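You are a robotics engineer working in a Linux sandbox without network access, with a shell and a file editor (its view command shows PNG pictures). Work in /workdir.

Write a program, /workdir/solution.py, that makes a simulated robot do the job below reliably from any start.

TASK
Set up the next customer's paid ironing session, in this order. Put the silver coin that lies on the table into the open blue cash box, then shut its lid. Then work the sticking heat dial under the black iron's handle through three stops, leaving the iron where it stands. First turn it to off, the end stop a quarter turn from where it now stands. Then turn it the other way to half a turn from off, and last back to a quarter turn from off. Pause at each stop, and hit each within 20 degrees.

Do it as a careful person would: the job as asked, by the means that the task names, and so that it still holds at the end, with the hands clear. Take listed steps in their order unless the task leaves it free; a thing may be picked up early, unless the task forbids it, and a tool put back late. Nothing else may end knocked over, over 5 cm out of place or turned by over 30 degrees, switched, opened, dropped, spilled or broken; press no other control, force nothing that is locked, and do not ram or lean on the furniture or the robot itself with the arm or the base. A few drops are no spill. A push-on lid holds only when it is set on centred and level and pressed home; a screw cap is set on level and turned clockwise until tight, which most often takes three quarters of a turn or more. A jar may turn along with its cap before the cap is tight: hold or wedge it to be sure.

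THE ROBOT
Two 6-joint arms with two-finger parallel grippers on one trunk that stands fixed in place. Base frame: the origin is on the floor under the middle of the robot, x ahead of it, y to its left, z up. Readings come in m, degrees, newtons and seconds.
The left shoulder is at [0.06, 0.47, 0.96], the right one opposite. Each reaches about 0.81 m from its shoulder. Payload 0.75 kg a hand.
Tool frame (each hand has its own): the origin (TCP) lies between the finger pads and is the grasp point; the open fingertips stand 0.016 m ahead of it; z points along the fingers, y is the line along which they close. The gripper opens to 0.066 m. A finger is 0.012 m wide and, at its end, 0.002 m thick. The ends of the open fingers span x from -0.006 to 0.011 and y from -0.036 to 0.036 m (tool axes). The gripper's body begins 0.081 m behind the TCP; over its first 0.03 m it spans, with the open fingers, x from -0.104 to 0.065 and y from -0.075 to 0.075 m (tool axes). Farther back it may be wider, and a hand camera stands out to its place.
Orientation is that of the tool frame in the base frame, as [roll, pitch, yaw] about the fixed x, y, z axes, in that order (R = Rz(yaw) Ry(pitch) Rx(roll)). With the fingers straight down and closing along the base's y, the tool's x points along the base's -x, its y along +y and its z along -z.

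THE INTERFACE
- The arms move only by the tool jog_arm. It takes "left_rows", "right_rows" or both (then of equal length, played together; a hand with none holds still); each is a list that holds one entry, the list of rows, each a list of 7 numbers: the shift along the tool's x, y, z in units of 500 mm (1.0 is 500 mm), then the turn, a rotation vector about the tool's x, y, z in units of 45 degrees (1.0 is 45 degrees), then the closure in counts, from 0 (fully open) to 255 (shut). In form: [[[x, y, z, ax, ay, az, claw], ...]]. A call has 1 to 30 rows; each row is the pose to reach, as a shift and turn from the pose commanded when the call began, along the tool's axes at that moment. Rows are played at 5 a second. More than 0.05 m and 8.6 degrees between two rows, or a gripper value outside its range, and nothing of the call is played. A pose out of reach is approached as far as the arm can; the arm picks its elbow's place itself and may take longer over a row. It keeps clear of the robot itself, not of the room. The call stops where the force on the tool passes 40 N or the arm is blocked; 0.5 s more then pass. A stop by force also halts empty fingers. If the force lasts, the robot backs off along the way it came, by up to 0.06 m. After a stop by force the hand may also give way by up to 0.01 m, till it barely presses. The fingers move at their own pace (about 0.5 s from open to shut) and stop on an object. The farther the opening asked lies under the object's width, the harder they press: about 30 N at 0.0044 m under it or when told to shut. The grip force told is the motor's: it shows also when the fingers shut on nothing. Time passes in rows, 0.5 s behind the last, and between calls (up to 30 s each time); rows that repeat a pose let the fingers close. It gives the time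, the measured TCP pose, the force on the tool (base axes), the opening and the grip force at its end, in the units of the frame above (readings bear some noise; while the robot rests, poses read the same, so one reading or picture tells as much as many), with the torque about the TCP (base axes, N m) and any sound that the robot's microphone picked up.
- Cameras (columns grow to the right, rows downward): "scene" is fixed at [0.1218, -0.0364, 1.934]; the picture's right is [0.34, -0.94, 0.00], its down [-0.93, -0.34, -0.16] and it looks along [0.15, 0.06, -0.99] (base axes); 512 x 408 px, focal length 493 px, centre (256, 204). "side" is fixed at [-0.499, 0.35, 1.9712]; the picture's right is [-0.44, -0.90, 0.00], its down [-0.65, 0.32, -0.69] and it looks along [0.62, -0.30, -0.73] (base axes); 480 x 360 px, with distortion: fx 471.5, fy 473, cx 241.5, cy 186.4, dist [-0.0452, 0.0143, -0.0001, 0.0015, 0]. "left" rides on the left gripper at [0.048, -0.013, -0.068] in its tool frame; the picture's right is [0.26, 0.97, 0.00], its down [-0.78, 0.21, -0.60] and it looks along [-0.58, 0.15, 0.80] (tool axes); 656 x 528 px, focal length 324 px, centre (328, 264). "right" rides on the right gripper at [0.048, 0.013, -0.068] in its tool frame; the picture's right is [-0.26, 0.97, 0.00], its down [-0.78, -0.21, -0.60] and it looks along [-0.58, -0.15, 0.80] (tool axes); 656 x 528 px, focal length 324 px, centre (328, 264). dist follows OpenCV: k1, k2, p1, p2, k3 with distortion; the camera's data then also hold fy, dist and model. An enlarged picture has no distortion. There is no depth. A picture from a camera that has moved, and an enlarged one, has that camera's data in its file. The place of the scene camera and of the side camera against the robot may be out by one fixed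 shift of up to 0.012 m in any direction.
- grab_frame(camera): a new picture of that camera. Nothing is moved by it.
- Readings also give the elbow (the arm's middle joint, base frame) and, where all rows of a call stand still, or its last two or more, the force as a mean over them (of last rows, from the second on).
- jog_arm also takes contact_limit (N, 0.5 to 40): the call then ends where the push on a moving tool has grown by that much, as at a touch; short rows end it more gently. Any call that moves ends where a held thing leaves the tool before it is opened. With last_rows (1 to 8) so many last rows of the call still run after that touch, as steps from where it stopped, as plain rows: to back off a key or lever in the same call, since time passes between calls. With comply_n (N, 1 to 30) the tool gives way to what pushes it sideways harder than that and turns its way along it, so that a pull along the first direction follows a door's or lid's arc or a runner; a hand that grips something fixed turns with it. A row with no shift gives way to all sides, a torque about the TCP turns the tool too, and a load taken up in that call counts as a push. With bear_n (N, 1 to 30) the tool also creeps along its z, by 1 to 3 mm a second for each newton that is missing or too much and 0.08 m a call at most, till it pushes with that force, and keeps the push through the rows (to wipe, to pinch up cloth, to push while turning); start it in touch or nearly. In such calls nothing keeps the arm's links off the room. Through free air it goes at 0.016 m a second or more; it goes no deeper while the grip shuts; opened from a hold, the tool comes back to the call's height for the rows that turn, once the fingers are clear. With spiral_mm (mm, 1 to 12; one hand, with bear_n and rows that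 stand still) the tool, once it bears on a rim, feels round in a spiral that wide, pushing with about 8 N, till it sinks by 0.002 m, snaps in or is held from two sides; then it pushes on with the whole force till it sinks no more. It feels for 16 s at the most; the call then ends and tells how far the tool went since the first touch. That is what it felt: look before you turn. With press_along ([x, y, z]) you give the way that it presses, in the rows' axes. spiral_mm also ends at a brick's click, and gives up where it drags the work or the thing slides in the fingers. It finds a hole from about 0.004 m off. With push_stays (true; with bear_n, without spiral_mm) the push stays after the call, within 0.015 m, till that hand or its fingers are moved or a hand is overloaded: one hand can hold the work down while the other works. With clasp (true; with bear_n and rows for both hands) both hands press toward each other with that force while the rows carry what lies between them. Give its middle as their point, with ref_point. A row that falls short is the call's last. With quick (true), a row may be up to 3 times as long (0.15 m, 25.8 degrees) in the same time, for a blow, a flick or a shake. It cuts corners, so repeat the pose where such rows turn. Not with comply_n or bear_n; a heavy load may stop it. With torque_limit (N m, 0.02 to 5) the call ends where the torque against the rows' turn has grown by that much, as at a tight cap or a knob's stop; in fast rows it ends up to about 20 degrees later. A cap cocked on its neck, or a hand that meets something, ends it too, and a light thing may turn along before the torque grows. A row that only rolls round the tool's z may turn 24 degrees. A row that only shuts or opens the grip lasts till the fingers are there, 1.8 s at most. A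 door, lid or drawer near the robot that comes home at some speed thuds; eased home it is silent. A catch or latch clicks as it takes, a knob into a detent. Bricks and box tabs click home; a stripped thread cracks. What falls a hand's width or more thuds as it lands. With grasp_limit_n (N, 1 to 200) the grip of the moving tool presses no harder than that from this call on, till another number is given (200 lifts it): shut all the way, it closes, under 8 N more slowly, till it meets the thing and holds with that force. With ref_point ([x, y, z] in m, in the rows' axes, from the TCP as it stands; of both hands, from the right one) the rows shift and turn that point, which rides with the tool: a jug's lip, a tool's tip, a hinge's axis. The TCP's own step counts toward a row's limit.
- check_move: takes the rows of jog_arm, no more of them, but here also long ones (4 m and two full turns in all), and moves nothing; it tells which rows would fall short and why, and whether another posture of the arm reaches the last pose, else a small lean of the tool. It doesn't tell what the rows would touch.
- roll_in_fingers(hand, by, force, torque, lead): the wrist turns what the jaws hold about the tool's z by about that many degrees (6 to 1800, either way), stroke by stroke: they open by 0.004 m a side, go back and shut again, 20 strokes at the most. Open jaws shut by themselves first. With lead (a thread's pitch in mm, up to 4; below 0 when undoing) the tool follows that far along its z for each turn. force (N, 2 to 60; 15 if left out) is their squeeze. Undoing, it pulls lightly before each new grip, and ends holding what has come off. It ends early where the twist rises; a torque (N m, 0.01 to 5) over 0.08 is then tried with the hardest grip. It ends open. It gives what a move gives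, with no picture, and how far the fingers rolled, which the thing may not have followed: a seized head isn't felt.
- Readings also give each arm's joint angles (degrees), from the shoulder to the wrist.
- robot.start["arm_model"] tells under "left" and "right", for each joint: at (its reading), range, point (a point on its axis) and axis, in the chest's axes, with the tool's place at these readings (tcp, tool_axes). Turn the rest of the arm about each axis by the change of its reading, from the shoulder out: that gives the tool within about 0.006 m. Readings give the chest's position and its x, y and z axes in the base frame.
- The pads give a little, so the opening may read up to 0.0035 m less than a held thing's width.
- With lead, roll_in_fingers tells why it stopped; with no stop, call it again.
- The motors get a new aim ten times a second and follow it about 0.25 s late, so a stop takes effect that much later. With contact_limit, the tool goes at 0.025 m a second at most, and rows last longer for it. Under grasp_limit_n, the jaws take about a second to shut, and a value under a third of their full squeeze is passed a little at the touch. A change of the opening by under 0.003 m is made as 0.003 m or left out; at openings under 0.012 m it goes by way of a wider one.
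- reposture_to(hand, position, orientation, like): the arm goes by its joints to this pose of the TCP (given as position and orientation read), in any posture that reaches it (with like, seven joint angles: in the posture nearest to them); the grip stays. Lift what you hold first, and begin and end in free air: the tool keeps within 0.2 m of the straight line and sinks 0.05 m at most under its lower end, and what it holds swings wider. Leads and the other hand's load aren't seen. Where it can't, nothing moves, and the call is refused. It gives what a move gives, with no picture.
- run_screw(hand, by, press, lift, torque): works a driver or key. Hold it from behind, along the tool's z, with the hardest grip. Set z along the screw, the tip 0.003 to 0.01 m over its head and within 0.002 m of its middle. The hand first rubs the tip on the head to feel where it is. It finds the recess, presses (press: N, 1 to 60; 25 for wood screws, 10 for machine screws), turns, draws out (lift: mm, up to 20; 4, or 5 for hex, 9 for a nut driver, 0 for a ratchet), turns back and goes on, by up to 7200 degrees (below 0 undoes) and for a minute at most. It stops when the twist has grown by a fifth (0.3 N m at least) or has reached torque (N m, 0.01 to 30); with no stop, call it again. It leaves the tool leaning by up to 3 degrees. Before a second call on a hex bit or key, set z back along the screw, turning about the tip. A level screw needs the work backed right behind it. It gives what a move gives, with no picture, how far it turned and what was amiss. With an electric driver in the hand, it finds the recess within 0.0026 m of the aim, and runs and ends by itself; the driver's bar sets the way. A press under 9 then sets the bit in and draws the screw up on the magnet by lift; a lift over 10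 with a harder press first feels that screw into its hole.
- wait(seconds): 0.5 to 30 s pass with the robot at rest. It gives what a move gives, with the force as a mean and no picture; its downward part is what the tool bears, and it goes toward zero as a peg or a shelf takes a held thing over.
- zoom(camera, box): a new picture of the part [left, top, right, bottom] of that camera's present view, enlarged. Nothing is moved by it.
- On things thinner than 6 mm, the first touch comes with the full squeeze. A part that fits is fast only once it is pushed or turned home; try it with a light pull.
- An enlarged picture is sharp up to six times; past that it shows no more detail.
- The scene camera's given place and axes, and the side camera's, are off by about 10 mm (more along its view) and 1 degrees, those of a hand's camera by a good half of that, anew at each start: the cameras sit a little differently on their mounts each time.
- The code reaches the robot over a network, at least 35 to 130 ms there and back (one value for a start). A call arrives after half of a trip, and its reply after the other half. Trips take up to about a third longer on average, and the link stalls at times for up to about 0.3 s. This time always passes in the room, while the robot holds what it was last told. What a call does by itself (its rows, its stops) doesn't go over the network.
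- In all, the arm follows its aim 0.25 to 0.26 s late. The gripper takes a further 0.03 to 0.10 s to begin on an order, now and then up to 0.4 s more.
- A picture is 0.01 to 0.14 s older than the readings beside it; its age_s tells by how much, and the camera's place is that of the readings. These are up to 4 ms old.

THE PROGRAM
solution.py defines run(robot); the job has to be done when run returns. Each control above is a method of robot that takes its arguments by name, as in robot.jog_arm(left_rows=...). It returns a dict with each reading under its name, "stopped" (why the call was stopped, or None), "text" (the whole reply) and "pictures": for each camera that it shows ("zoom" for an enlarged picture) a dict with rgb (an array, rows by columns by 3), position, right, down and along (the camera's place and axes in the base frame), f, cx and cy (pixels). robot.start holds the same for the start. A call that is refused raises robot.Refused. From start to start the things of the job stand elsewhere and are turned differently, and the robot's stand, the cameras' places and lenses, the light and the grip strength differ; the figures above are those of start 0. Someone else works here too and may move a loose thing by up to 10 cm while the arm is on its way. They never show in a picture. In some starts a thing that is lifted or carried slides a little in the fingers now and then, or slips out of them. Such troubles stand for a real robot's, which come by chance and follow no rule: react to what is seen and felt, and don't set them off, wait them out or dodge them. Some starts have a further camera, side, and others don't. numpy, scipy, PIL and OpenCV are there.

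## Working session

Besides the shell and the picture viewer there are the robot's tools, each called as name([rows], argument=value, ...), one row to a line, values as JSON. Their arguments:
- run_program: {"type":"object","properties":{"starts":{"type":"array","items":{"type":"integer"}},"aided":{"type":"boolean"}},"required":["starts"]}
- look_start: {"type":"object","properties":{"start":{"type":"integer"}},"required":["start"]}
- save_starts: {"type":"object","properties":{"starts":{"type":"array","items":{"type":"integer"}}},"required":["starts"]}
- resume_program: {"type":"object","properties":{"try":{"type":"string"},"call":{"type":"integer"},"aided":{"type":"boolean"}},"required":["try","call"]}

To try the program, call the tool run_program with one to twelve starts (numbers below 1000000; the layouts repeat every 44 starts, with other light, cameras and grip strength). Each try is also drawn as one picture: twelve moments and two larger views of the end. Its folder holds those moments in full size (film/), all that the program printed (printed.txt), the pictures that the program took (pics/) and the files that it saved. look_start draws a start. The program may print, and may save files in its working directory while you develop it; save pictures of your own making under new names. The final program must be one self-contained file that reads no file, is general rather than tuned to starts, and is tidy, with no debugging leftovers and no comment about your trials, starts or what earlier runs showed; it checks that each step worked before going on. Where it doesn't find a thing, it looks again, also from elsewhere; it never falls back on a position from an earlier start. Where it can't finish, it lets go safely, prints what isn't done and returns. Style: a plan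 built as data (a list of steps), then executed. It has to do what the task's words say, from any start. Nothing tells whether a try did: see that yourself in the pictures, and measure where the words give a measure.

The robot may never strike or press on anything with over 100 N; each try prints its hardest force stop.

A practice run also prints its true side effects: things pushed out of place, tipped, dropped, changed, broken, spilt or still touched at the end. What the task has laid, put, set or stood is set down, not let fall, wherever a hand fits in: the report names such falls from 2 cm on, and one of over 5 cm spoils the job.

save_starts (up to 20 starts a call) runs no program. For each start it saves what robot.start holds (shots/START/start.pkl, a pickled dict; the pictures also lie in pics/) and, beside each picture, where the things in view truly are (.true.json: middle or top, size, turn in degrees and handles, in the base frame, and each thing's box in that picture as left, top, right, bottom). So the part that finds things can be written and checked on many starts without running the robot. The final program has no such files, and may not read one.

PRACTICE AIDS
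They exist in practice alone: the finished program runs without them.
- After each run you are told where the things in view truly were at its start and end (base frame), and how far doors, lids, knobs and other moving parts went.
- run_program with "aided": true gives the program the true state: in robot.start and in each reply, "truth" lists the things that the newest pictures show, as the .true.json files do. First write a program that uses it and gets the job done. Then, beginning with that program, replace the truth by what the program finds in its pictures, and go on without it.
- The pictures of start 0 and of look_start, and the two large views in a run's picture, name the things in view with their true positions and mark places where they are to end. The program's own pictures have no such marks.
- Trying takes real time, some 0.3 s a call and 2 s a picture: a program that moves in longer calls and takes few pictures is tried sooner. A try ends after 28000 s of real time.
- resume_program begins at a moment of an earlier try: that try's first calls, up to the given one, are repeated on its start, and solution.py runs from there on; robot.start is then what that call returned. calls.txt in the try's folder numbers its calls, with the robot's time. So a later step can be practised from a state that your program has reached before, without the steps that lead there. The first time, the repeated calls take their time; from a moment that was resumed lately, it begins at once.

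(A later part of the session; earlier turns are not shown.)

```bash
cd /workdir; ls -R runs/006_start1; cat runs/006_start1/calls.txt; cut -c1-600 runs/006_start1/printed.txt | head -60
```

```text
runs/006_start1:
calls.txt
film
film.png
pics
printed.txt
solution.py

runs/006_start1/film:
00_0s.png
01_0s.png
02_0s.png
03_0s.png
04_0s.png
05_0s.png
06_2s.png
07_2s.png
08_2s.png
09_2s.png
10_2s.png
11_2s.png

runs/006_start1/pics:
000_left.json
000_left.png
000_right.json
000_right.png
000_scene.json
000_scene.png
000_side.json
000_side.png
001_zoom.json
001_zoom.png
002_zoom.json
002_zoom.png
003_zoom.json
003_zoom.png
004_zoom.json
004_zoom.png
1 0.1 s zoom
2 0.2 s zoom
3 0.2 s zoom
4 0.3 s zoom
5 1.1 s jog_arm
6 1.2 s check_move
7 2.3 s wait
['stopped', 'text', 't', 'left_position', 'left_orientation', 'left_force', 'left_wrist_torque', 'left_grip_width', 'left_gripper_force', 'left_joint angles', 'left_elbow', 'right_position', 'right_orientation', 'right_force', 'right_wrist_torque', 'right_grip_width', 'right_gripper_force', 'right_joint angles', 'right_elbow', 'chest position', 'chest axes', 'truth', 'pictures', 'arm_model']
[{'name': 'coin', 'centre': [0.46, 0.048, 0.781], 'size': [0.024, 0.024, 0.002], 'yaw': -97.0, 'tilt': 0, 'foot_top_z': [0.78, 0.782]}, {'name': 'cash box', 'centre': [0.367, 0.246, 0.806], 'size': [0.25, 0.168, 0.053], 'yaw': 159.0, 'tilt': 0, 'foot_top_z': [0.78, 0.833]}, {'name': 'cash box lid', 'centre': [0.321, 0.124, 0.914], 'handles': [[0.319, 0.118, 1.0]], 'moves': 'turns', 'axis': [0.94, -0.35, 0.0], 'pivot': [0.337, 0.165, 0.834], 'now': 105.0, 'shut_open': [0.0, 105.0]}, {'name': "iron's heat dial", 'centre': [0.586, -0.211, 0.832], 'handles': [[0.586, -0.211, 0.833]], 'moves': 'tur
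scene [106, 99, 291, 247] 2.76 times; it has an f, cx and cy of its own {'position': array([ 0.1691, -0.2681,  1.872 ]), 'right': array([ 0.8288, -0.5595,  0.    ]), 'down': array([-0.5128, -0.7596, -0.4   ]), 'along': array([ 0.2238,  0.3315, -0.9165]), 'f': 1517.6, 'cx': 414.5, 'cy': 289.5, 'age_s': 0.048, 'rgb': (408, 512, 3)}
side [284, 143, 419, 251] 3.30 times; it has an f, cx and cy of its own {'position': array([ 0.7928, -0.6813,  1.4609]), 'right': array([0.7259, 0.6878, 0.    ]), 'down': array([ 0.3694, -0.3898, -0.8436]), 'along': array([-0.5802,  0.6123, -0.537 ]), 'f': 1293.0, 'cx': -125.4, 'cy': 143.9, 'age_s': 0.036, 'rgb': (358, 480, 3)}
scene [340, 224, 495, 348] 3.29 times; it has an f, cx and cy of its own {'position': array([ 0.1691, -0.2681,  1.872 ]), 'right': array([ 0.8288, -0.5595,  0.    ]), 'down': array([-0.5128, -0.7596, -0.4   ]), 'along': array([ 0.2238,  0.3315, -0.9165]), 'f': 1811.4, 'cx': -275.4, 'cy': -65.8, 'age_s': 0.052, 'rgb': (408, 512, 3)}
side [253, 265, 411, 360] 3.00 times; it has an f, cx and cy of its own {'position': array([ 0.7928, -0.6813,  1.4609]), 'right': array([0.7259, 0.6878, 0.    ]), 'down': array([ 0.3694, -0.3898, -0.8436]), 'along': array([-0.5802,  0.6123, -0.537 ]), 'f': 1173.8, 'cx': -34.5, 'cy': -201.4, 'age_s': 0.04, 'rgb': (358, 480, 3)}
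t: 1.1
left_position: [0.3025, 0.2896, 1.1608]
left_orientation: [179.7, -0.3, 180.0]
left_force: [-1.2, 1.5, -1.9]
left_wrist_torque: [0.01, 0.02, 0.02]
left_grip_width: 0.0659
left_gripper_force: 0.0
left_joint angles: [36.6, -7.6, 0.0, 79.1, 0.0, 109.0, 36.6]
left_elbow: [0.076, 0.4578, 1.2651]
right_position: [0.3022, -0.4697, 1.1477]
right_orientation: [179.9, -0.8, -179.8]
right_force: [9.9, 0.6, 9.7]
right_wrist_torque: [-0.13, 0.35, -0.06]
right_grip_width: 0.0659
right_gripper_force: 0.1
right_joint angles: [0.0, -19.3, 0.0, 92.9, 0.1, 107.2, -0.2]
right_elbow: [0.017, -0.47, 1.263]
right joints allow a turn about the tool's z of: [170.0, -170.0]
chest position: [-0.0001, 0.0, 0.9601]
chest axes: [[1.0, 0.0, 0.0], [0.0, 1.0, 0.0], [0.0, 0.0, 1.0]]
dict_keys(['stopped', 'text', 't', 'left_position', 'left_orientation', 'left_force', 'left_wrist_torque', 'left_grip_width', 'left_gripper_force', 'left_joint angles', 'left_elbow', 'right_position', 'right_orientation', 'right_force', 'right_wrist_torque', 'right_grip_width', 'right_gripper_force', 'right_joint angles', 'right_elbow', "right joints allow a turn about the tool's z of", 'chest position', 'chest axes', 'truth', 'pictures'])
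dict_keys([])
{'stopped': None, 'text': 'right hand would fall short: row 2 (row 2: joint 5 at its end (1 is at the shoulder); short by 0.521 m and 0.0 degrees; no clear posture reaches the last pose from here)', 'right hand would fall short': 'row 2 (row 2: joint 5 at its end (1 is at the shoulder); short by 0.521 m and 0.0 degrees; no clear posture reaches the last pose from here)', 'truth': [{'name': 'coin', 'centre': [0.46, 0.048, 0.781], 'size': [0.024, 0.024, 0.002], 'yaw': -97.0, 'tilt': 0, 'foot_top_z': [0.78, 0.782]}, {'name': 'cash box', 'centre': [0.367, 0.246, 0.806], 'size': [0.25, 0.168, 0.053
t: 2.3
left_position: [0.3025, 0.2896, 1.1608]
left_orientation: [179.7, -0.3, 180.0]
left_force: [-0.8, 1.1, -2.1]
left_mean force: [-0.69, 1.11, -1.73]
left_wrist_torque: [0.03, 0.02, -0.01]
left_grip_width: 0.0659
left_gripper_force: 0.0
left_joint angles: [36.6, -7.6, 0.0, 79.0, 0.0, 109.0, 36.6]
left_elbow: [0.076, 0.4578, 1.2651]
right_position: [0.3021, -0.4697, 1.1472]
right_orientation: [179.9, -0.8, -179.8]
right_force: [9.2, 0.8, 8.6]
right_mean force: [9.61, 0.9, 8.98]
right_wrist_torque: [-0.08, 0.35, -0.06]
right_grip_width: 0.0659
right_gripper_force: 0.0
right_joint angles: [0.0, -19.3, 0.0, 93.0, 0.1, 107.1, -0.2]
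right_elbow: [0.017, -0.47, 1.263]
chest position: [-0.0001, 0.0, 0.9601]
chest axes: [[1.0, 0.0, 0.0], [0.0, 1.0, 0.0], [0.0, 0.0, 1.0]]
['Refused', '__class__', '__copy__', '__deepcopy__', '__delattr__', '__dict__', '__dir__', '__doc__', '__eq__', '__firstlineno__', '__format__', '__ge__', '__getattr__', '__getattribute__', '__getstate__', '__gt__', '__hash__', '__init__', '__init_subclass__', '__le__', '__lt__', '__module__', '__ne__', '__new__', '__reduce__', '__reduce_ex__', '__repr__', '__setattr__', '__sizeof__', '__static_attributes__', '__str__', '__subclasshook__', '__weakref__', '_answer', '_n', 'start']
```

```bash
cd /workdir; cat > dev/tile.py <<'E'
import sys,cv2,numpy as np,os
# tile.py out cols scale files...
out=sys.argv[1]; cols=int(sys.argv[2]); sc=float(sys.argv[3]); fs=sys.argv[4:]
ims=[cv2.imread(f) for f in fs]
H=max(i.shape[0] for i in ims); W=max(i.shape[1] for i in ims)
o=[]
for f,i in zip(fs,ims):
    c=np.zeros((H,W,3),np.uint8); c[:i.shape[0],:i.shape[1]]=i
    if os.environ.get('G'): c=(255*(c/255.)**float(os.environ['G'])).astype(np.uint8)
    c=cv2.resize(c,None,fx=sc,fy=sc,interpolation=cv2.INTER_AREA if sc<1 else cv2.INTER_CUBIC)
    cv2.putText(c,os.path.basename(f)[:-4],(4,16),0,0.55,(0,255,255),1); o.append(c)
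while len(o)%cols: o.append(o[0]*0)
cv2.imwrite(out,np.vstack([np.hstack(o[i:i+cols]) for i in range(0,len(o),cols)]))
E
python3 dev/tile.py dev/t.png 2 1.5 runs/006_start1/pics/00[1-4]_zoom.png
```

```text
(no output)
```

View /workdir/dev/t.png

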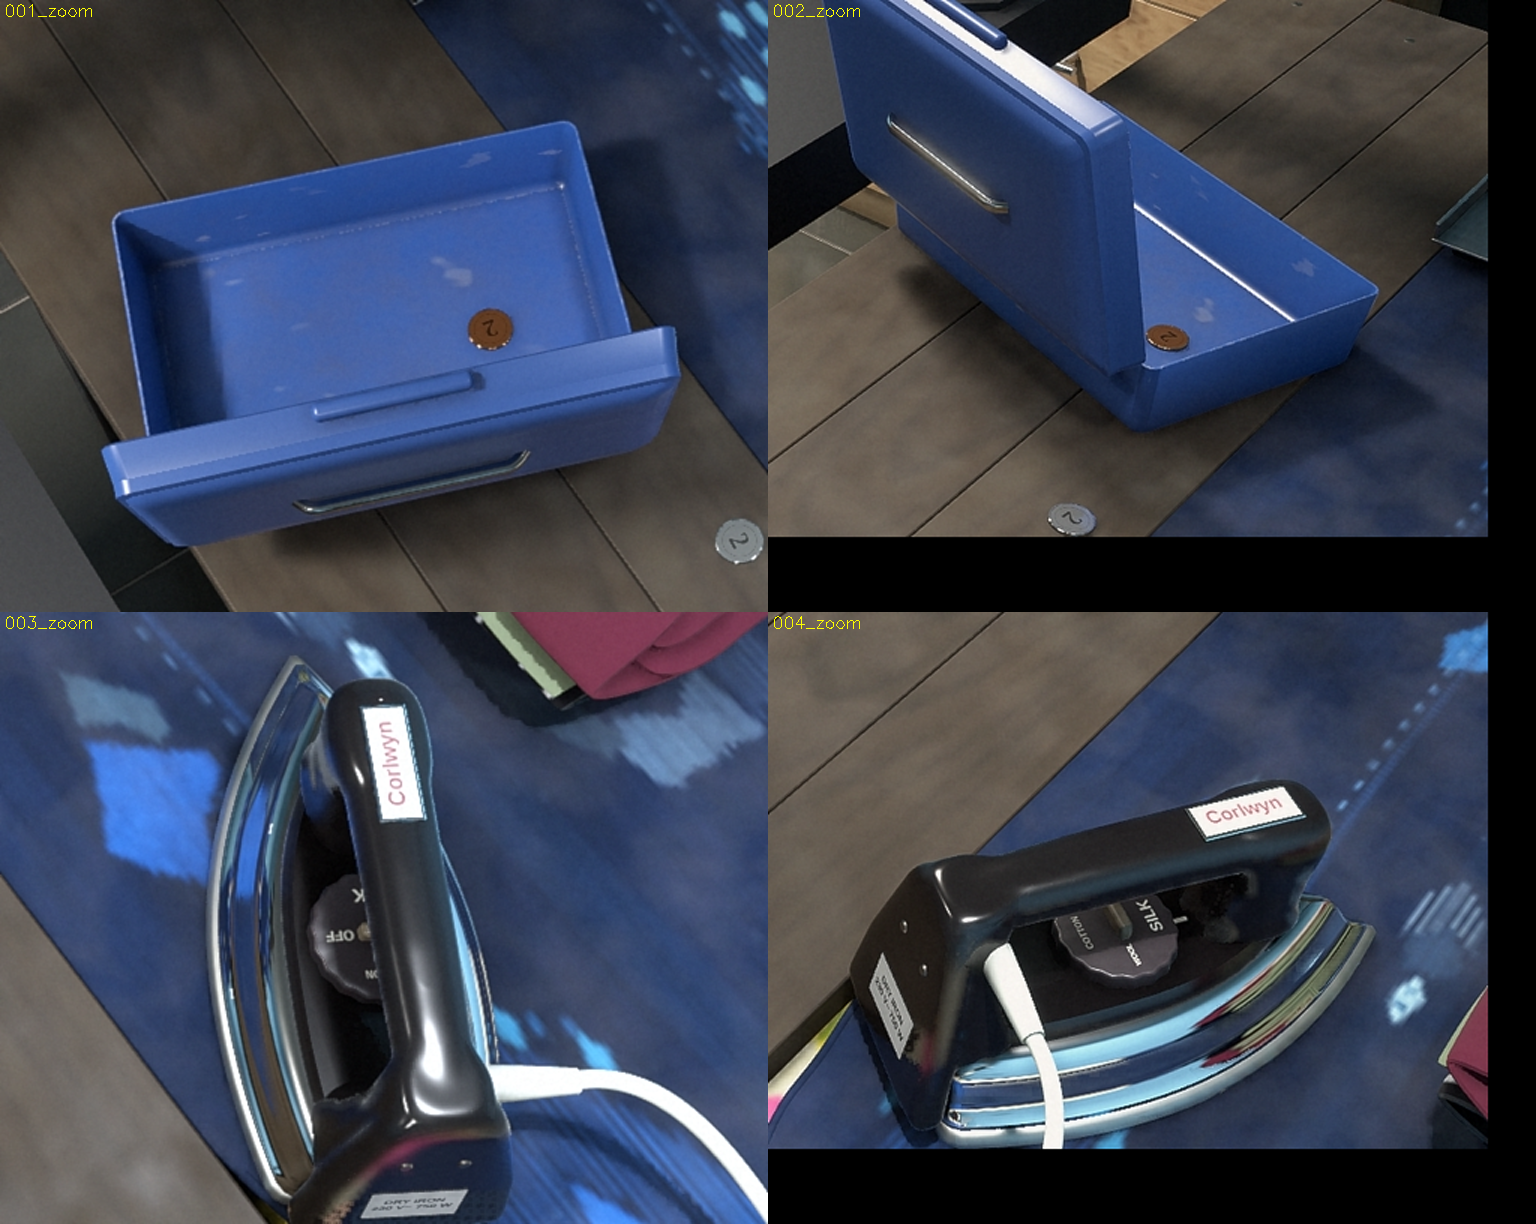

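```bash
cd /workdir; ls; ls dev runs; cat solution.py | head -5
```

```text
dev
pics
runs
shots
solution.py
start0
dev:
m0.png
m1.png
m2.png
m3.png
mont.py
summ.py
t.png
tile.py

runs:
002_start1
006_start1
import numpy as np
def run(robot):
    st=robot.start
    print([k for k in st.keys()])
    print(st['truth'])
```

```bash
cd /workdir; cat > dev/lib0.py <<'E'
import numpy as np, cv2, pickle
from scipy.spatial.transform import Rotation as Rot
np.set_printoptions(precision=4,suppress=True,linewidth=160)
def unit(v):
    v=np.asarray(v,float); return v/np.linalg.norm(v)
def rotv(v): return Rot.from_rotvec(v).as_matrix()
def logr(R): return Rot.from_matrix(R).as_rotvec()
def Rz(deg): return rotv([0,0,np.radians(deg)])
DOWN=np.diag([-1.,1,-1])
def tool(heading,tilt=0,spin=0):
    "fingers lean by tilt from straight down toward heading; spin about own z"
    return Rz(heading)@rotv([0,-np.radians(tilt),0])@DOWN@Rz(spin)
class Kin:
    def __init__(s,m,chest):
        s.idx=[0,1,3,4,5,6]
        s.at=np.radians(np.array(m['at'])[s.idx]); s.rng=np.radians(np.array(m['range'])[s.idx])
        s.pt=np.array(m['point'])[s.idx]+chest; s.ax=np.array([unit(m['axis'][i]) for i in s.idx])
        s.p0=np.array(m['tcp'])+chest; s.R0=Rot.from_matrix(np.array(m['tool_axes']).T).as_matrix()
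    def fk(s,q,full=False):
        R=np.eye(3);t=np.zeros(3);P=[];A=[]
        for i in range(6):
            P.append(R@s.pt[i]+t);A.append(R@s.ax[i])
            Ri=rotv(s.ax[i]*(q[i]-s.at[i])); t=t+R@(s.pt[i]-Ri@s.pt[i]); R=R@Ri
        p=R@s.p0+t
        return (p,R@s.R0,np.array(P),np.array(A)) if full else (p,R@s.R0)
    def ik(s,p,R,q):
        q=np.array(q,float)
        for _ in range(60):
            pp,RR,P,A=s.fk(q,True)
            e=np.r_[p-pp,0.2*logr(R@RR.T)]
            if np.linalg.norm(e)<2e-4: break
            J=np.vstack([np.cross(A,pp-P).T,0.2*A.T])
            d=J.T@np.linalg.solve(J@J.T+1e-4*np.eye(6),e)
            q=np.clip(q+d*min(1,0.4/np.abs(d).max()),s.rng[:,0],s.rng[:,1])
        return q,np.linalg.norm(e)
class Arm:
    def __init__(s,robot,name):
        s.r=robot;s.n=name;s.o=robot.start;s.claw=0
        try: s.kin=Kin(robot.start['arm_model'][name],np.array(robot.start['chest position']))
        except Exception as e: print('nokin',e)
        s.cp,s.cR=s.p,s.R
    @property
    def p(s): return np.array(s.o[s.n+'_position'])
    @property
    def R(s): return Rot.from_euler('xyz',s.o[s.n+'_orientation'],degrees=True).as_matrix()
    @property
    def F(s): return np.array(s.o[s.n+'_force'])
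    @property
    def w(s): return s.o[s.n+'_grip_width']
    @property
    def q(s): return np.radians(np.array(s.o[s.n+'_joint angles'])[[0,1,3,4,5,6]])
    def show(s,tag=''):
        o=s.o;n=s.n
        print(f"{tag} t={o['t']} p={s.p} ori={o[n+'_orientation']} F={o[n+'_force']} T={o[n+'_wrist_torque']} w={s.w} g={o[n+'_gripper_force']} q={o[n+'_joint angles']} stop={o['stopped']}")
        ex=[l for l in o['text'].split('\n') if not l.startswith(('left_','right_','t:','chest','right joints','left joints'))]
        if ex: print('    ',ex)
    def play(s,poses,claws=None,**kw):
        rows=[]
        for i,(p,R) in enumerate(poses):
            c=s.claw if claws is None else claws[i]
            rows.append([*(s.cR.T@(p-s.cp)/0.5),*(np.degrees(logr(s.cR.T@R))/45),c])
        rows=[[float(x) for x in r] for r in rows]
        s.o=s.r.jog_arm(**{s.n+'_rows':[rows]},**kw)
        s.claw=rows[-1][6]
        if s.o['stopped'] or 'bear_n' in kw or 'comply_n' in kw: s.cp,s.cR=s.p,s.R
        else: s.cp,s.cR=poses[-1]
        return s.o['stopped']
    def goto(s,p,R=None,step=0.035,astep=7,hold=1,**kw):
        p=np.array(p,float); R=s.cR if R is None else R
        p0,R0=s.cp,s.cR; w=logr(R0.T@R)
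        n=int(max(1,np.ceil(np.linalg.norm(p-p0)/step),np.ceil(np.degrees(np.linalg.norm(w))/astep)))
        poses=[(p0+(p-p0)*k/n,R0@rotv(w*k/n)) for k in range(1,n+1)]+[(p,R)]*hold
        for i in range(0,len(poses),30):
            if s.play(poses[i:i+30],**kw): return s.o['stopped']
    def settle(s,p,R,n=2,tol=0.001):
        for _ in range(n):
            e=p-s.p; w=logr(R@s.R.T)
            if np.linalg.norm(e)<tol and np.linalg.norm(w)<0.01: break
            s.goto(s.cp+e,rotv(w)@s.cR)
    def grip(s,c,n=3,**kw):
        return s.play([(s.cp,s.cR)]*n,[c]*n,**kw)
def things(o):
    T={}
    for t in o['truth']: T.setdefault(t['name'],t)
    return T
def proj(c,P):
    d=np.asarray(P,float)-c['position']; z=d@c['along']
    return np.stack([c['cx']+c['f']*(d@c['right'])/z,c['cy']+c['f']*(d@c['down'])/z],-1)
def zoom_at(robot,cam,pic,P,r):
    u,v=proj(pic,P); z=(np.array(P)-pic['position'])@pic['along']; H,W=pic['rgb'].shape[:2]
    a=min(pic['f']*r/z,W/2-1); b=a*H/W
    u=np.clip(u,a,W-a);v=np.clip(v,b,H-b)
    return robot.zoom(camera=cam,box=[int(u-a),int(v-b),int(u+a),int(v+b)])['pictures']['zoom']
E
cat > dev/mk.sh <<'E'
#!/bin/bash
cd /workdir; cat "$@" > solution.py
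E
chmod +x dev/mk.sh
cat > dev/e1.py <<'E'
def run(robot):
    T=things(robot.start); D=np.array(T["iron's heat dial"]['centre'])
    a=Arm(robot,'right'); a.show('start')
    def view(p,R,tag):
        q,e=a.kin.ik(p,R,a.q); print(tag,'ik',np.degrees(q),e)
        a.goto(p,R); a.show(tag); print('   err',a.p-p,np.degrees(logr(a.R@R.T)))
        pic=robot.grab_frame(camera='right')['pictures']['right']
        zoom_at(robot,'right',pic,D,0.075)
    sp=robot.start['pictures']['side']
    a.goto([0.35,-0.25,1.05],tool(0,0))
    view(D+[-0.12,0,0.12],tool(0,0),'v0')
    view(D+[-0.12,0,0.05],tool(0,20),'v1')
    view(D+[-0.09,0,0.0],tool(0,45),'v2')
    zoom_at(robot,'side',sp,a.p,0.2)
    view(D+[-0.09,0,-0.025],tool(0,55),'v3')
    a.goto(D+[-0.12,0,0.12],tool(0,0))
    view(D+[0.0,0,0.1],tool(0,0),'v4')
    zoom_at(robot,'side',sp,a.p,0.2)
    view(D+[0.0,0,0.1],tool(90,0),'v5')
    zoom_at(robot,'side',sp,a.p,0.2)
    a.grip(255); a.show('shut')
    robot.grab_frame(camera='right')
    zoom_at(robot,'side',sp,a.p,0.2)
E
dev/mk.sh dev/lib0.py dev/e1.py
```

```text
(no output)
```

run_program(starts=[17], aided=true)

```text
start 17: the program ran to its end; ended at 18 s after 26 calls; force stops 0; side effects: none; picture: runs/007_start17/film.png
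truly, at the start (base frame, m): coin middle [0.456, -0.025, 0.781], turned -25.0 degrees; cash box middle [0.358, 0.284, 0.806], turned -178.0 degrees; cash box lid middle [0.362, 0.154, 0.914], turned to 105.0 degrees (shut 0.0, open 105.0); iron's heat dial middle [0.54, -0.222, 0.832], turned to 90.0 degrees (shut 0.0, open 270.0); coin middle [0.415, 0.281, 0.785], turned -169.0 degrees; iron rest middle [0.56, 0.55, 0.793], turned -90.0 degrees
truly, at the end (base frame, m): coin middle [0.456, -0.025, 0.781], turned -25.0 degrees; cash box middle [0.358, 0.284, 0.806], turned -178.0 degrees; cash box lid middle [0.362, 0.154, 0.914], turned to 105.0 degrees (shut 0.0, open 105.0); iron's heat dial middle [0.54, -0.222, 0.832], turned to 90.0 degrees (shut 0.0, open 270.0); iron middle [0.54, -0.207, 0.834], turned 90.0 degrees; coin middle [0.415, 0.281, 0.785], turned -169.0 degrees; maroon wrap middle [0.856, -0.008, 0.846], its own corners [[0.743, 0.165, 0.841], [0.742, -0.195, 0.842], [0.747, -0.189, 0.847], [0.747, 0.163, 0.846]], 29% lying open; green scarf middle [0.851, -0.005, 0.833], its own corners [[0.737, 0.166, 0.829], [0.736, -0.18, 0.83], [0.741, -0.177, 0.832], [0.742, 0.164, 0.832]], 28% lying open; striped towel middle [0.87, -0.007, 0.818], its own corners [[0.742, 0.171, 0.814], [0.742, -0.183, 0.815], [0.747, -0.184, 0.821], [0.747, 0.169, 0.82]], 27% lying open; cream shawl middle [0.879, 0.01, 0.865], its own corners [[0.757, 0.165, 0.863], [0.755, -0.144, 0.863], [0.76, -0.142, 0.869], [0.762, 0.163, 0.869]], 28% lying open; navy towel middle [0.882, 0.004, 0.794], its own corners [[0.757, 0.178, 0.791], [0.758, -0.167, 0.79], [0.763, -0.167, 0.797], [0.762, 0.176, 0.797]], 28% lying open; iron rest middle [0.56, 0.55, 0.793], turned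 -90.0 degrees
truly, parts that move: cash box lid turns from 0 (shut) to 105 (open) degrees: 105 at the start, 105 to 105 on the way, 105 at the end; iron's heat dial turns from 0 (shut) to 270 (open) degrees: 90 at the start, 90 to 90 on the way, 90 at the end
start t=0.0 p=[ 0.3006 -0.4693  1.158 ] ori=[179.9, -0.4, -179.8] F=[0.9, 0.3, -0.8] T=[0.0, 0.01, -0.02] w=0.0659 g=0.0 q=[0.0, -19.2, 0.0, 90.8, 0.2, 108.9, -0.2] stop=None
v0 ik [34.5636 17.4829 87.2734  0.027  75.2861 34.5177] 4.040193884232499e-06
v0 t=3.9 p=[ 0.4183 -0.2242  0.9499] ori=[-179.4, -0.4, -179.9] F=[-13.9, -9.8, -2.5] T=[-0.17, 0.42, -0.04] w=0.0659 g=0.1 q=[34.6, 17.5, 0.0, 87.6, -0.2, 75.6, 34.5] stop=None
   err [-0.0017 -0.0022 -0.0021] [-0.6003  0.3995  0.1021]
v1 ik [ 40.3617  14.4635 109.0863 -19.0678  42.5565  52.8561] 0.00018951806270362263
v1 t=5.4 p=[ 0.4209 -0.2241  0.8723] ori=[-178.6, 18.7, -179.6] F=[13.7, 9.9, -1.5] T=[-0.24, 0.32, -0.11] w=0.0659 g=0.1 q=[40.1, 16.2, 0.0, 108.2, -18.9, 43.4, 52.3] stop=None
   err [ 0.0009 -0.0021 -0.0097] [-1.3255  1.2953 -0.0639]
v2 ik [ 44.8861  22.8133 120.3489 -87.2814  29.942  122.003 ] 3.333057165634071e-06
v2 t=7.1 p=[ 0.4526 -0.2212  0.8364] ori=[179.4, 45.2, 179.4] F=[4.5, 1.6, 5.0] T=[0.23, 0.26, 0.19] w=0.0659 g=0.0 q=[44.7, 22.4, 0.0, 119.9, -86.4, 29.8, 121.1] stop=None
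   err [0.0026 0.0008 0.0044] [ 0.4225 -0.2022 -0.175 ]
v3 ik [  47.5795   29.9867  123.4683 -111.4558   40.4831  149.4328] 3.670725810121557e-05
v3 t=8.5 p=[ 0.4538 -0.2215  0.811 ] ori=[180.0, 55.1, 179.8] F=[4.7, 2.8, 4.7] T=[0.12, 0.41, 0.08] w=0.0659 g=0.0 q=[47.3, 29.6, 0.0, 122.8, -110.6, 40.1, 148.1] stop=None
   err [0.0038 0.0005 0.004 ] [-0.0002 -0.1    -0.2   ]
v4 ik [27.3231 40.6309 52.6265  0.0208 86.7775 27.2829] 8.856386795492e-05
v4 t=12.5 p=[ 0.5379 -0.2222  0.9282] ori=[-179.7, -0.2, 179.9] F=[-26.0, -13.1, -6.3] T=[0.11, -0.39, -0.02] w=0.0659 g=0.0 q=[27.5, 40.6, 0.0, 53.4, -0.2, 86.4, 27.5] stop=None
   err [-0.0021 -0.0002 -0.0038] [-0.2998  0.2003 -0.0995]
v5 ik [ 27.3342  40.6798  52.5338  -0.0411  86.8135 -62.7024] 3.1494996347980188e-06
v5 t=16.1 p=[ 0.5389 -0.2228  0.9283] ori=[179.4, -0.6, -90.3] F=[-2.5, -0.6, 0.6] T=[-0.06, 0.32, -0.01] w=0.0659 g=0.0 q=[27.4, 41.2, 0.0, 52.3, -0.3, 87.3, -62.3] stop=None
   err [-0.0011 -0.0008 -0.0037] [-0.5984  0.6016 -0.3031]
shut t=17.8 p=[ 0.5391 -0.2229  0.9283] ori=[179.4, -0.6, -90.1] F=[-5.1, -2.9, 0.9] T=[-0.07, 0.31, -0.01] w=0.0 g=25.9 q=[27.4, 41.2, 0.0, 52.3, -0.3, 87.3, -62.6] stop=None
```

```bash
cd /workdir; ls runs/007_start17/pics/*.png; G=0.7 python3 dev/tile.py dev/t.png 3 1 $(ls runs/007_start17/pics/*.png | grep -v 000_ | head -9);  G=0.7 python3 dev/tile.py dev/t2.png 3 1 $(ls runs/007_start17/pics/*.png | grep -v 000_ | tail -n +10)
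```

```text
runs/007_start17/pics/000_left.png
runs/007_start17/pics/000_right.png
runs/007_start17/pics/000_scene.png
runs/007_start17/pics/000_side.png
runs/007_start17/pics/003_right.png
runs/007_start17/pics/004_zoom.png
runs/007_start17/pics/007_right.png
runs/007_start17/pics/008_zoom.png
runs/007_start17/pics/010_right.png
runs/007_start17/pics/011_zoom.png
runs/007_start17/pics/012_zoom.png
runs/007_start17/pics/014_right.png
runs/007_start17/pics/015_zoom.png
runs/007_start17/pics/019_right.png
runs/007_start17/pics/020_zoom.png
runs/007_start17/pics/021_zoom.png
runs/007_start17/pics/024_right.png
runs/007_start17/pics/025_zoom.png
runs/007_start17/pics/026_zoom.png
runs/007_start17/pics/028_right.png
runs/007_start17/pics/029_zoom.png
```

View /workdir/dev/t.png

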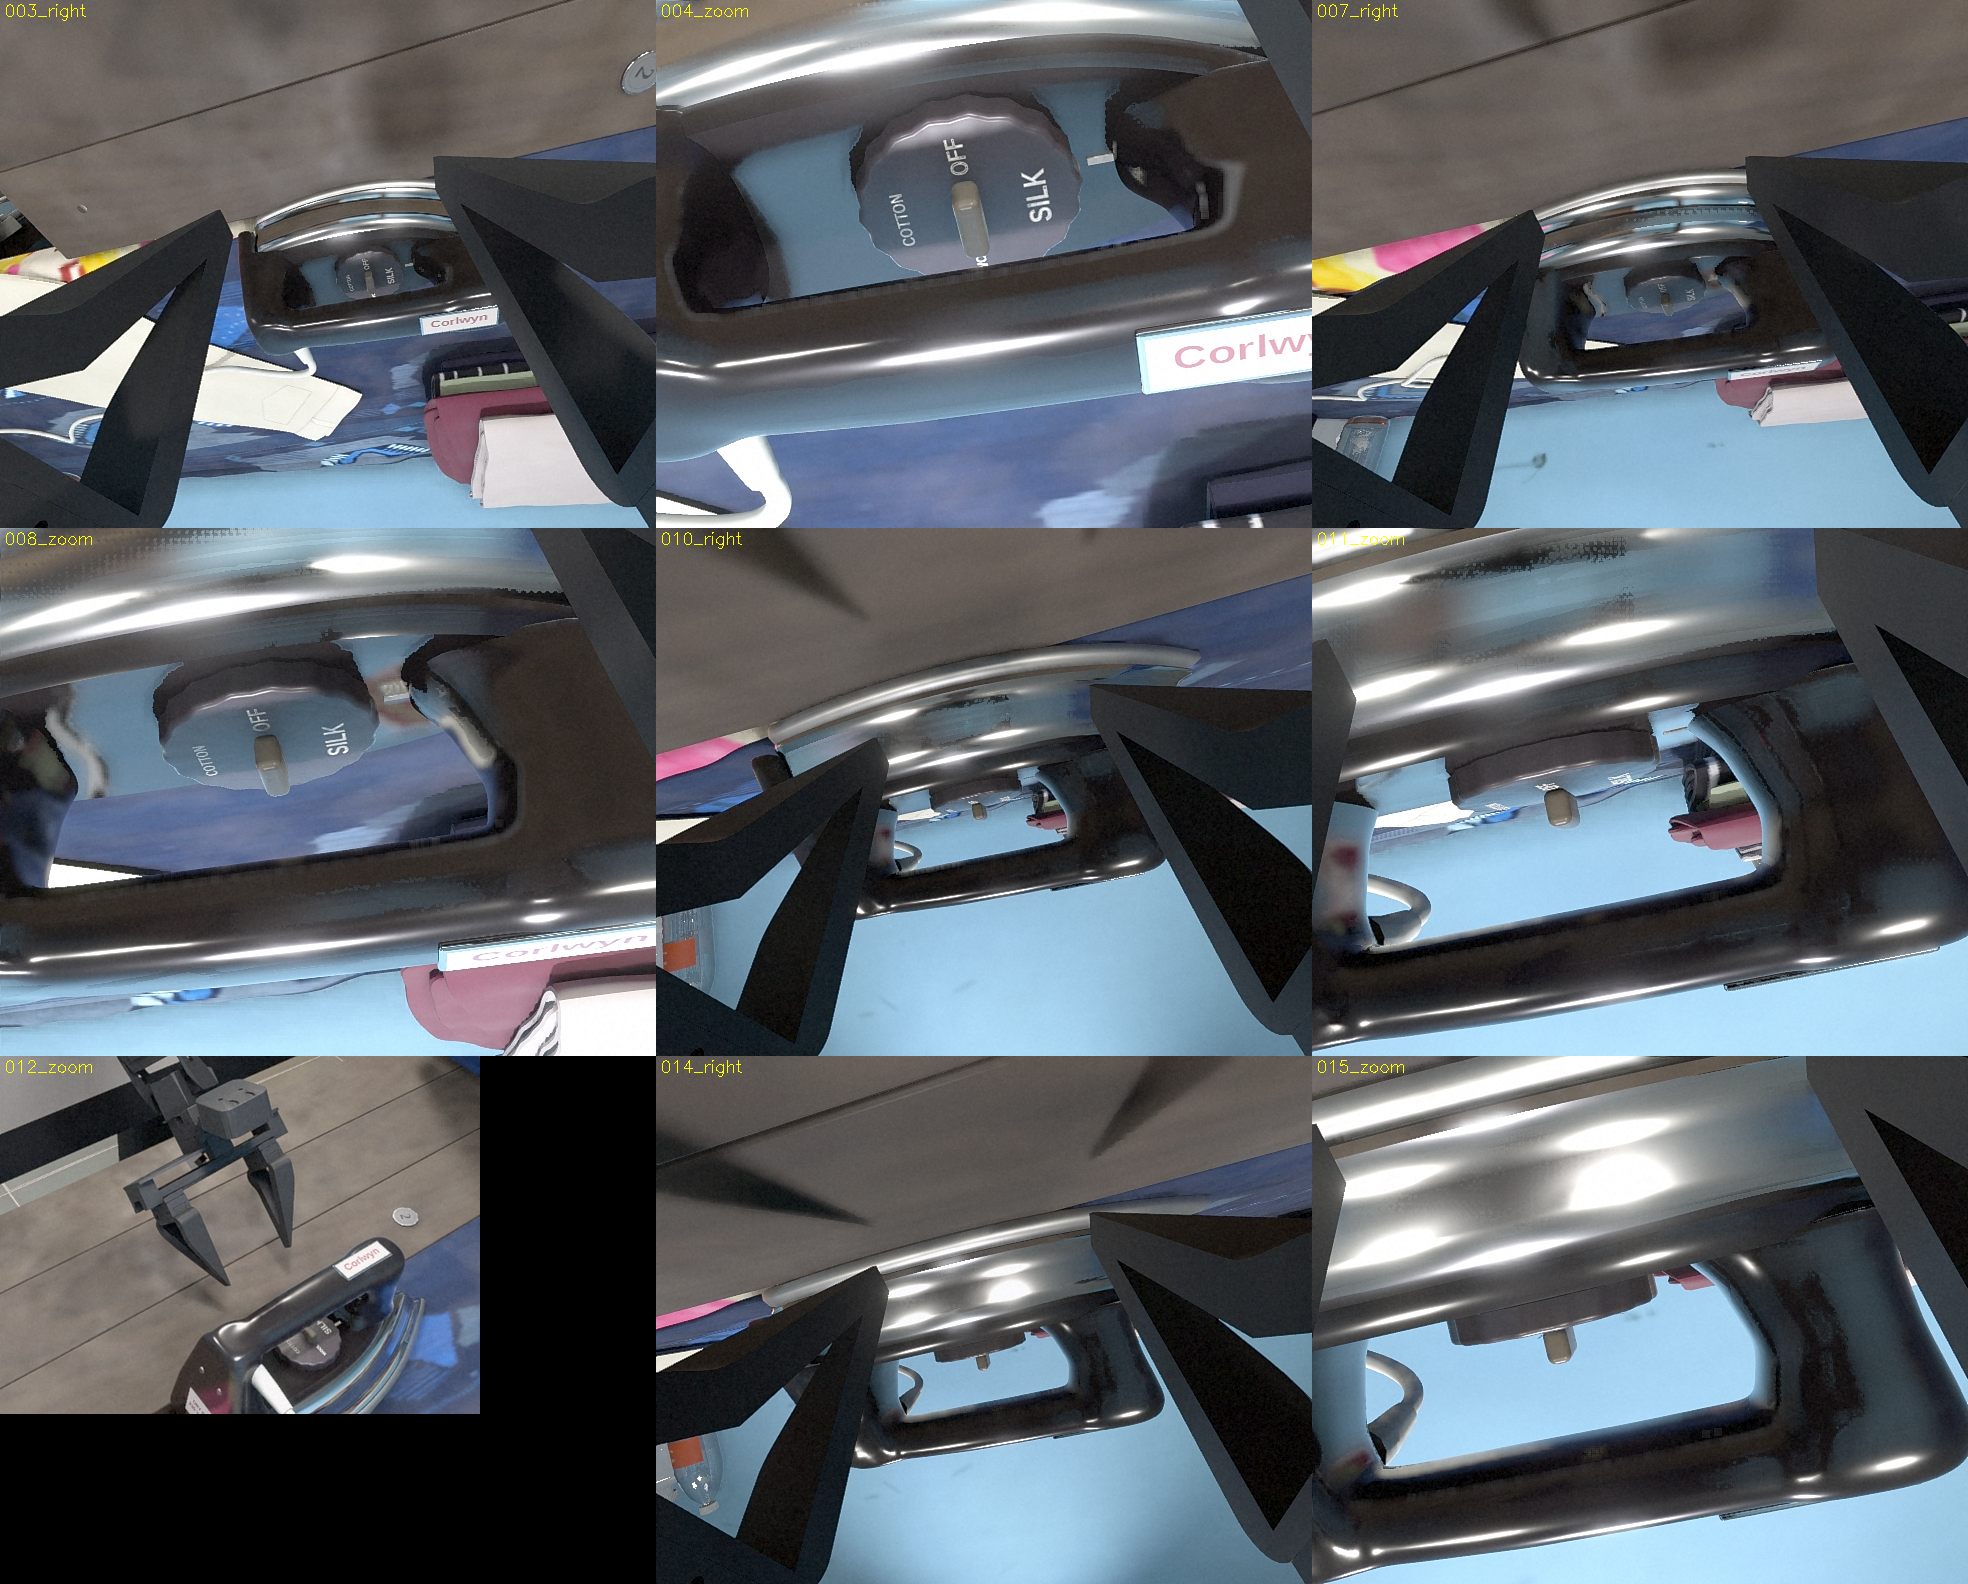

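View /workdir/dev/t2.png

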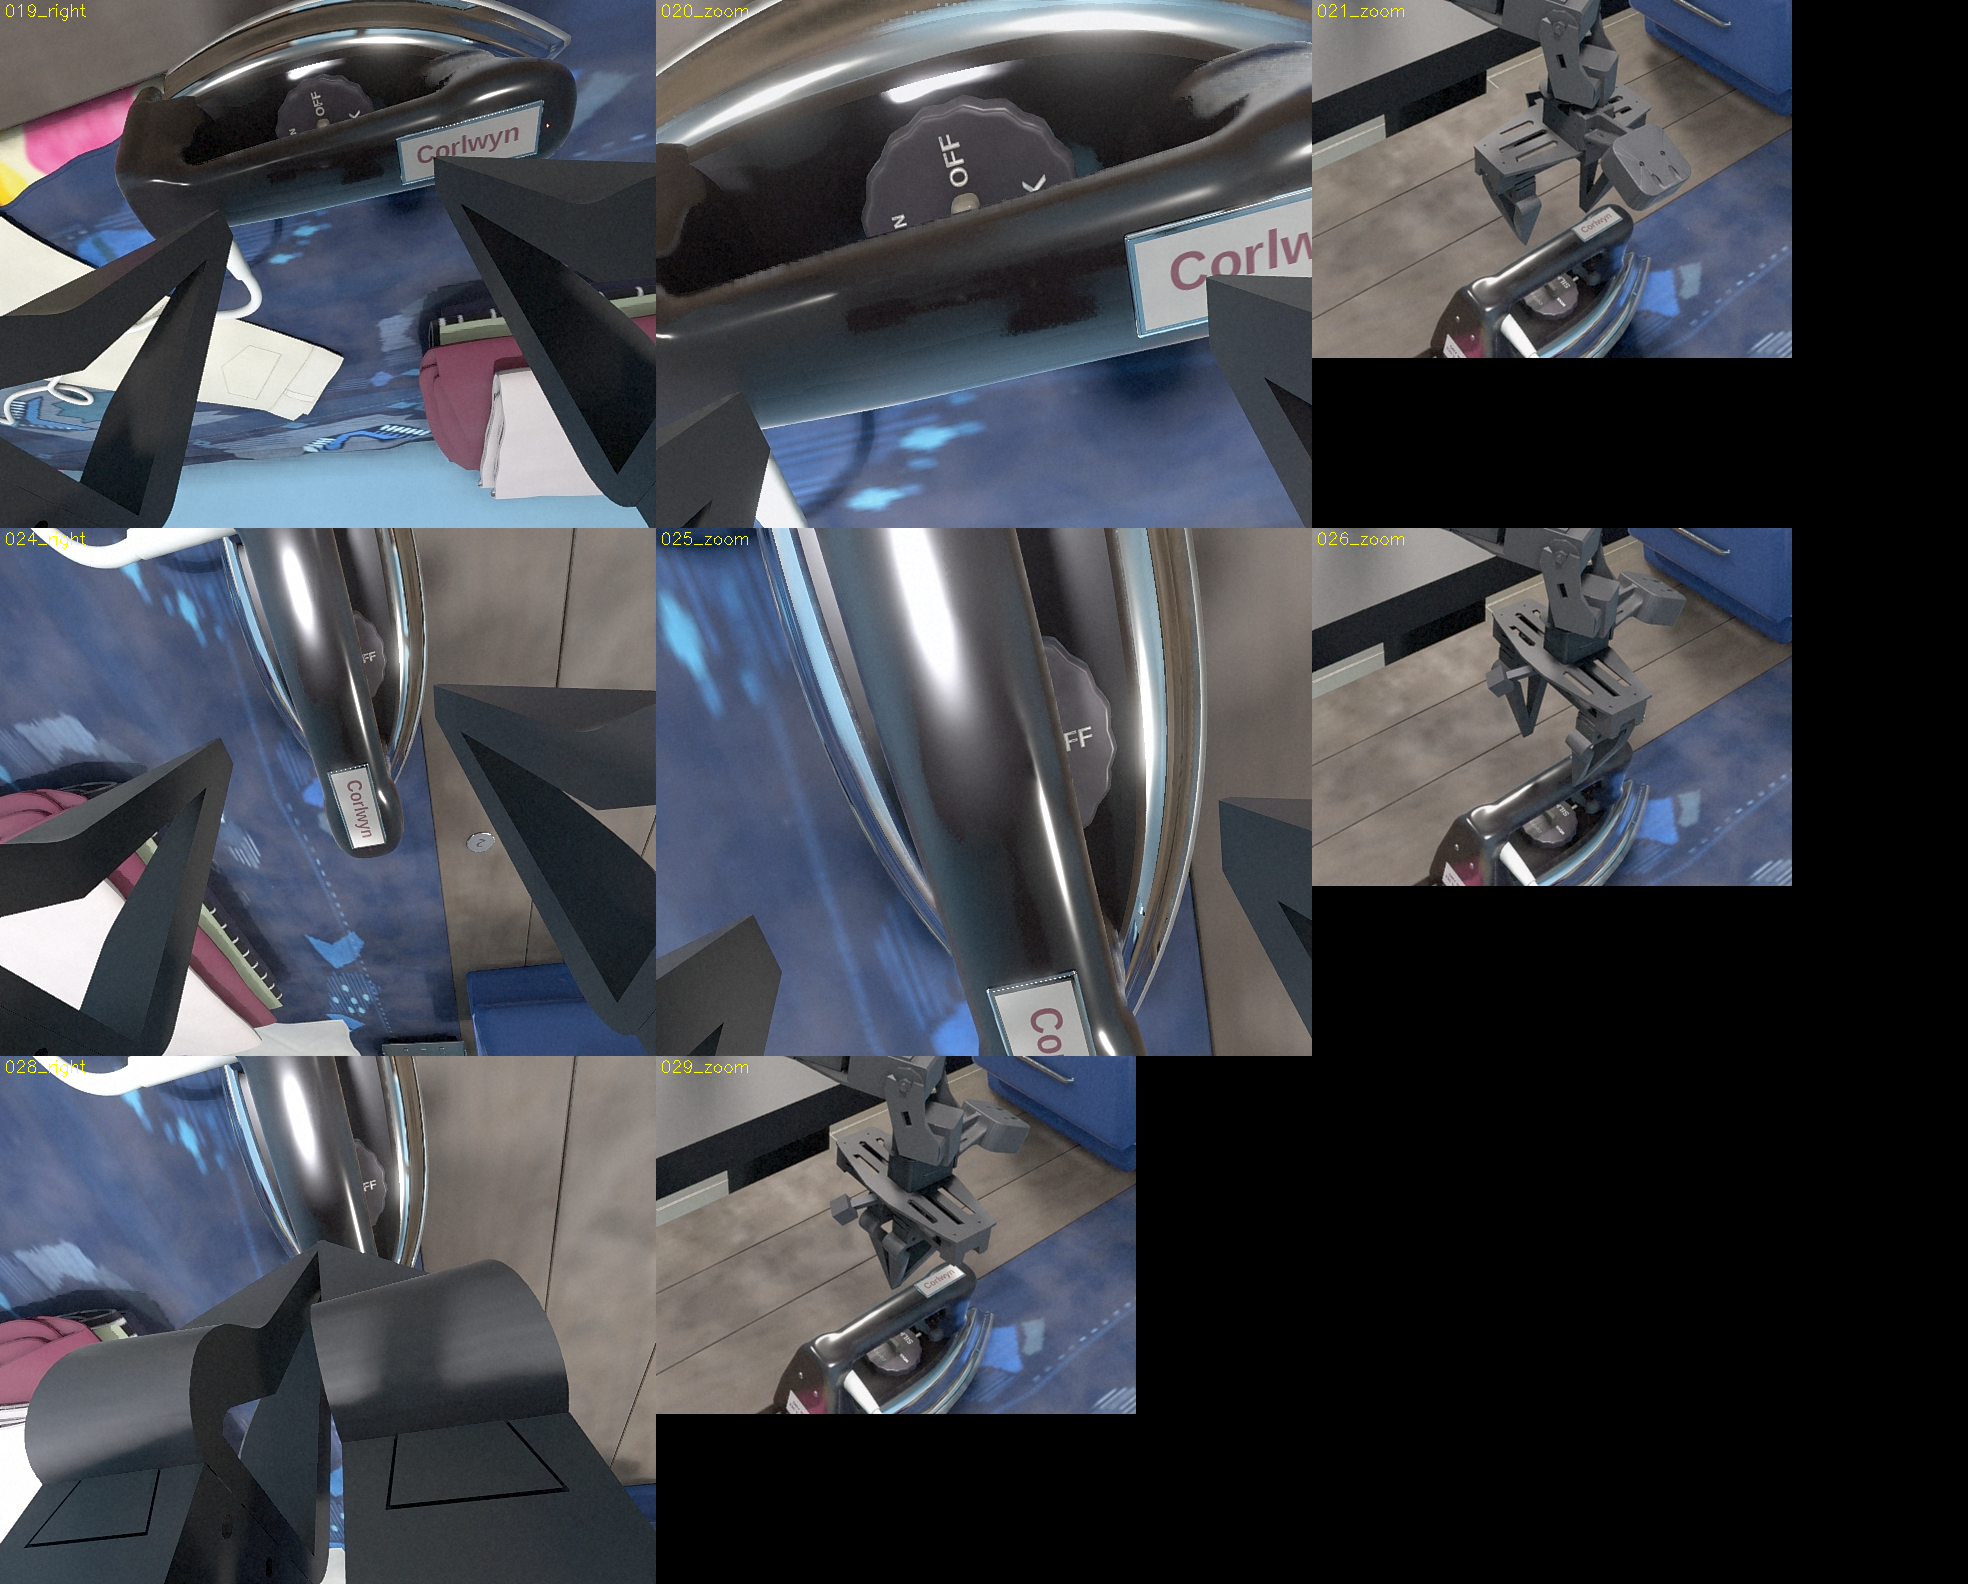

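```bash
cd /workdir; cat > dev/e2.py <<'E'
def run(robot):
    T=things(robot.start); D=np.array(T["iron's heat dial"]['centre']); C=np.array(T['coin']['centre'])
    a=Arm(robot,'right'); a.show('start')
    log=[]
    sp=robot.start['pictures']['scene']
    sc=[zoom_at(robot,'scene',sp,P,0.2) for P in ([0.45,-0.05,0.78],[0.7,-0.05,0.78],[0.45,-0.3,0.78])]
    def view(p,R,tag):
        a.goto(p,R); a.show(tag)
        pic=robot.grab_frame(camera='right')['pictures']['right']
        log.append(dict(tag=tag,pic=pic,p=a.p,R=a.R,q=a.q,cp=a.cp,cR=a.cR,F=a.F))
    a.goto([0.35,-0.15,1.05],tool(0,0))
    for k,(p,R) in enumerate([([0.40,-0.1,1.0],tool(0,0)),([0.45,-0.1,1.0],tool(0,0)),([0.45,-0.1,0.95],tool(0,0)),([0.45,-0.1,0.90],tool(0,0)),
        ([0.45,-0.1,0.95],tool(0,0)),([0.45,-0.06,0.95],tool(0,0)),([0.45,-0.1,0.95],tool(0,0)),([0.45,-0.14,0.95],tool(0,0)),([0.45,-0.1,0.95],tool(0,0)),
        ([0.45,-0.1,0.95],tool(30,0)),([0.45,-0.1,0.95],tool(-30,0)),([0.45,-0.1,0.95],tool(0,-20)),([0.45,-0.1,0.95],tool(0,20)),([0.5,-0.1,0.95],tool(0,0)),
        ([0.6,-0.05,0.95],tool(40,20)),([0.6,-0.05,0.90],tool(40,30)),([0.33,-0.1,0.95],tool(0,0)),([0.33,-0.3,0.95],tool(0,0))]):
        view(np.array(p),R,f'v{k}')
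    pickle.dump(dict(log=log,sc=sc,start=robot.start),open('cal.pkl','wb'))
E
dev/mk.sh dev/lib0.py dev/e2.py
```

```text
(no output)
```

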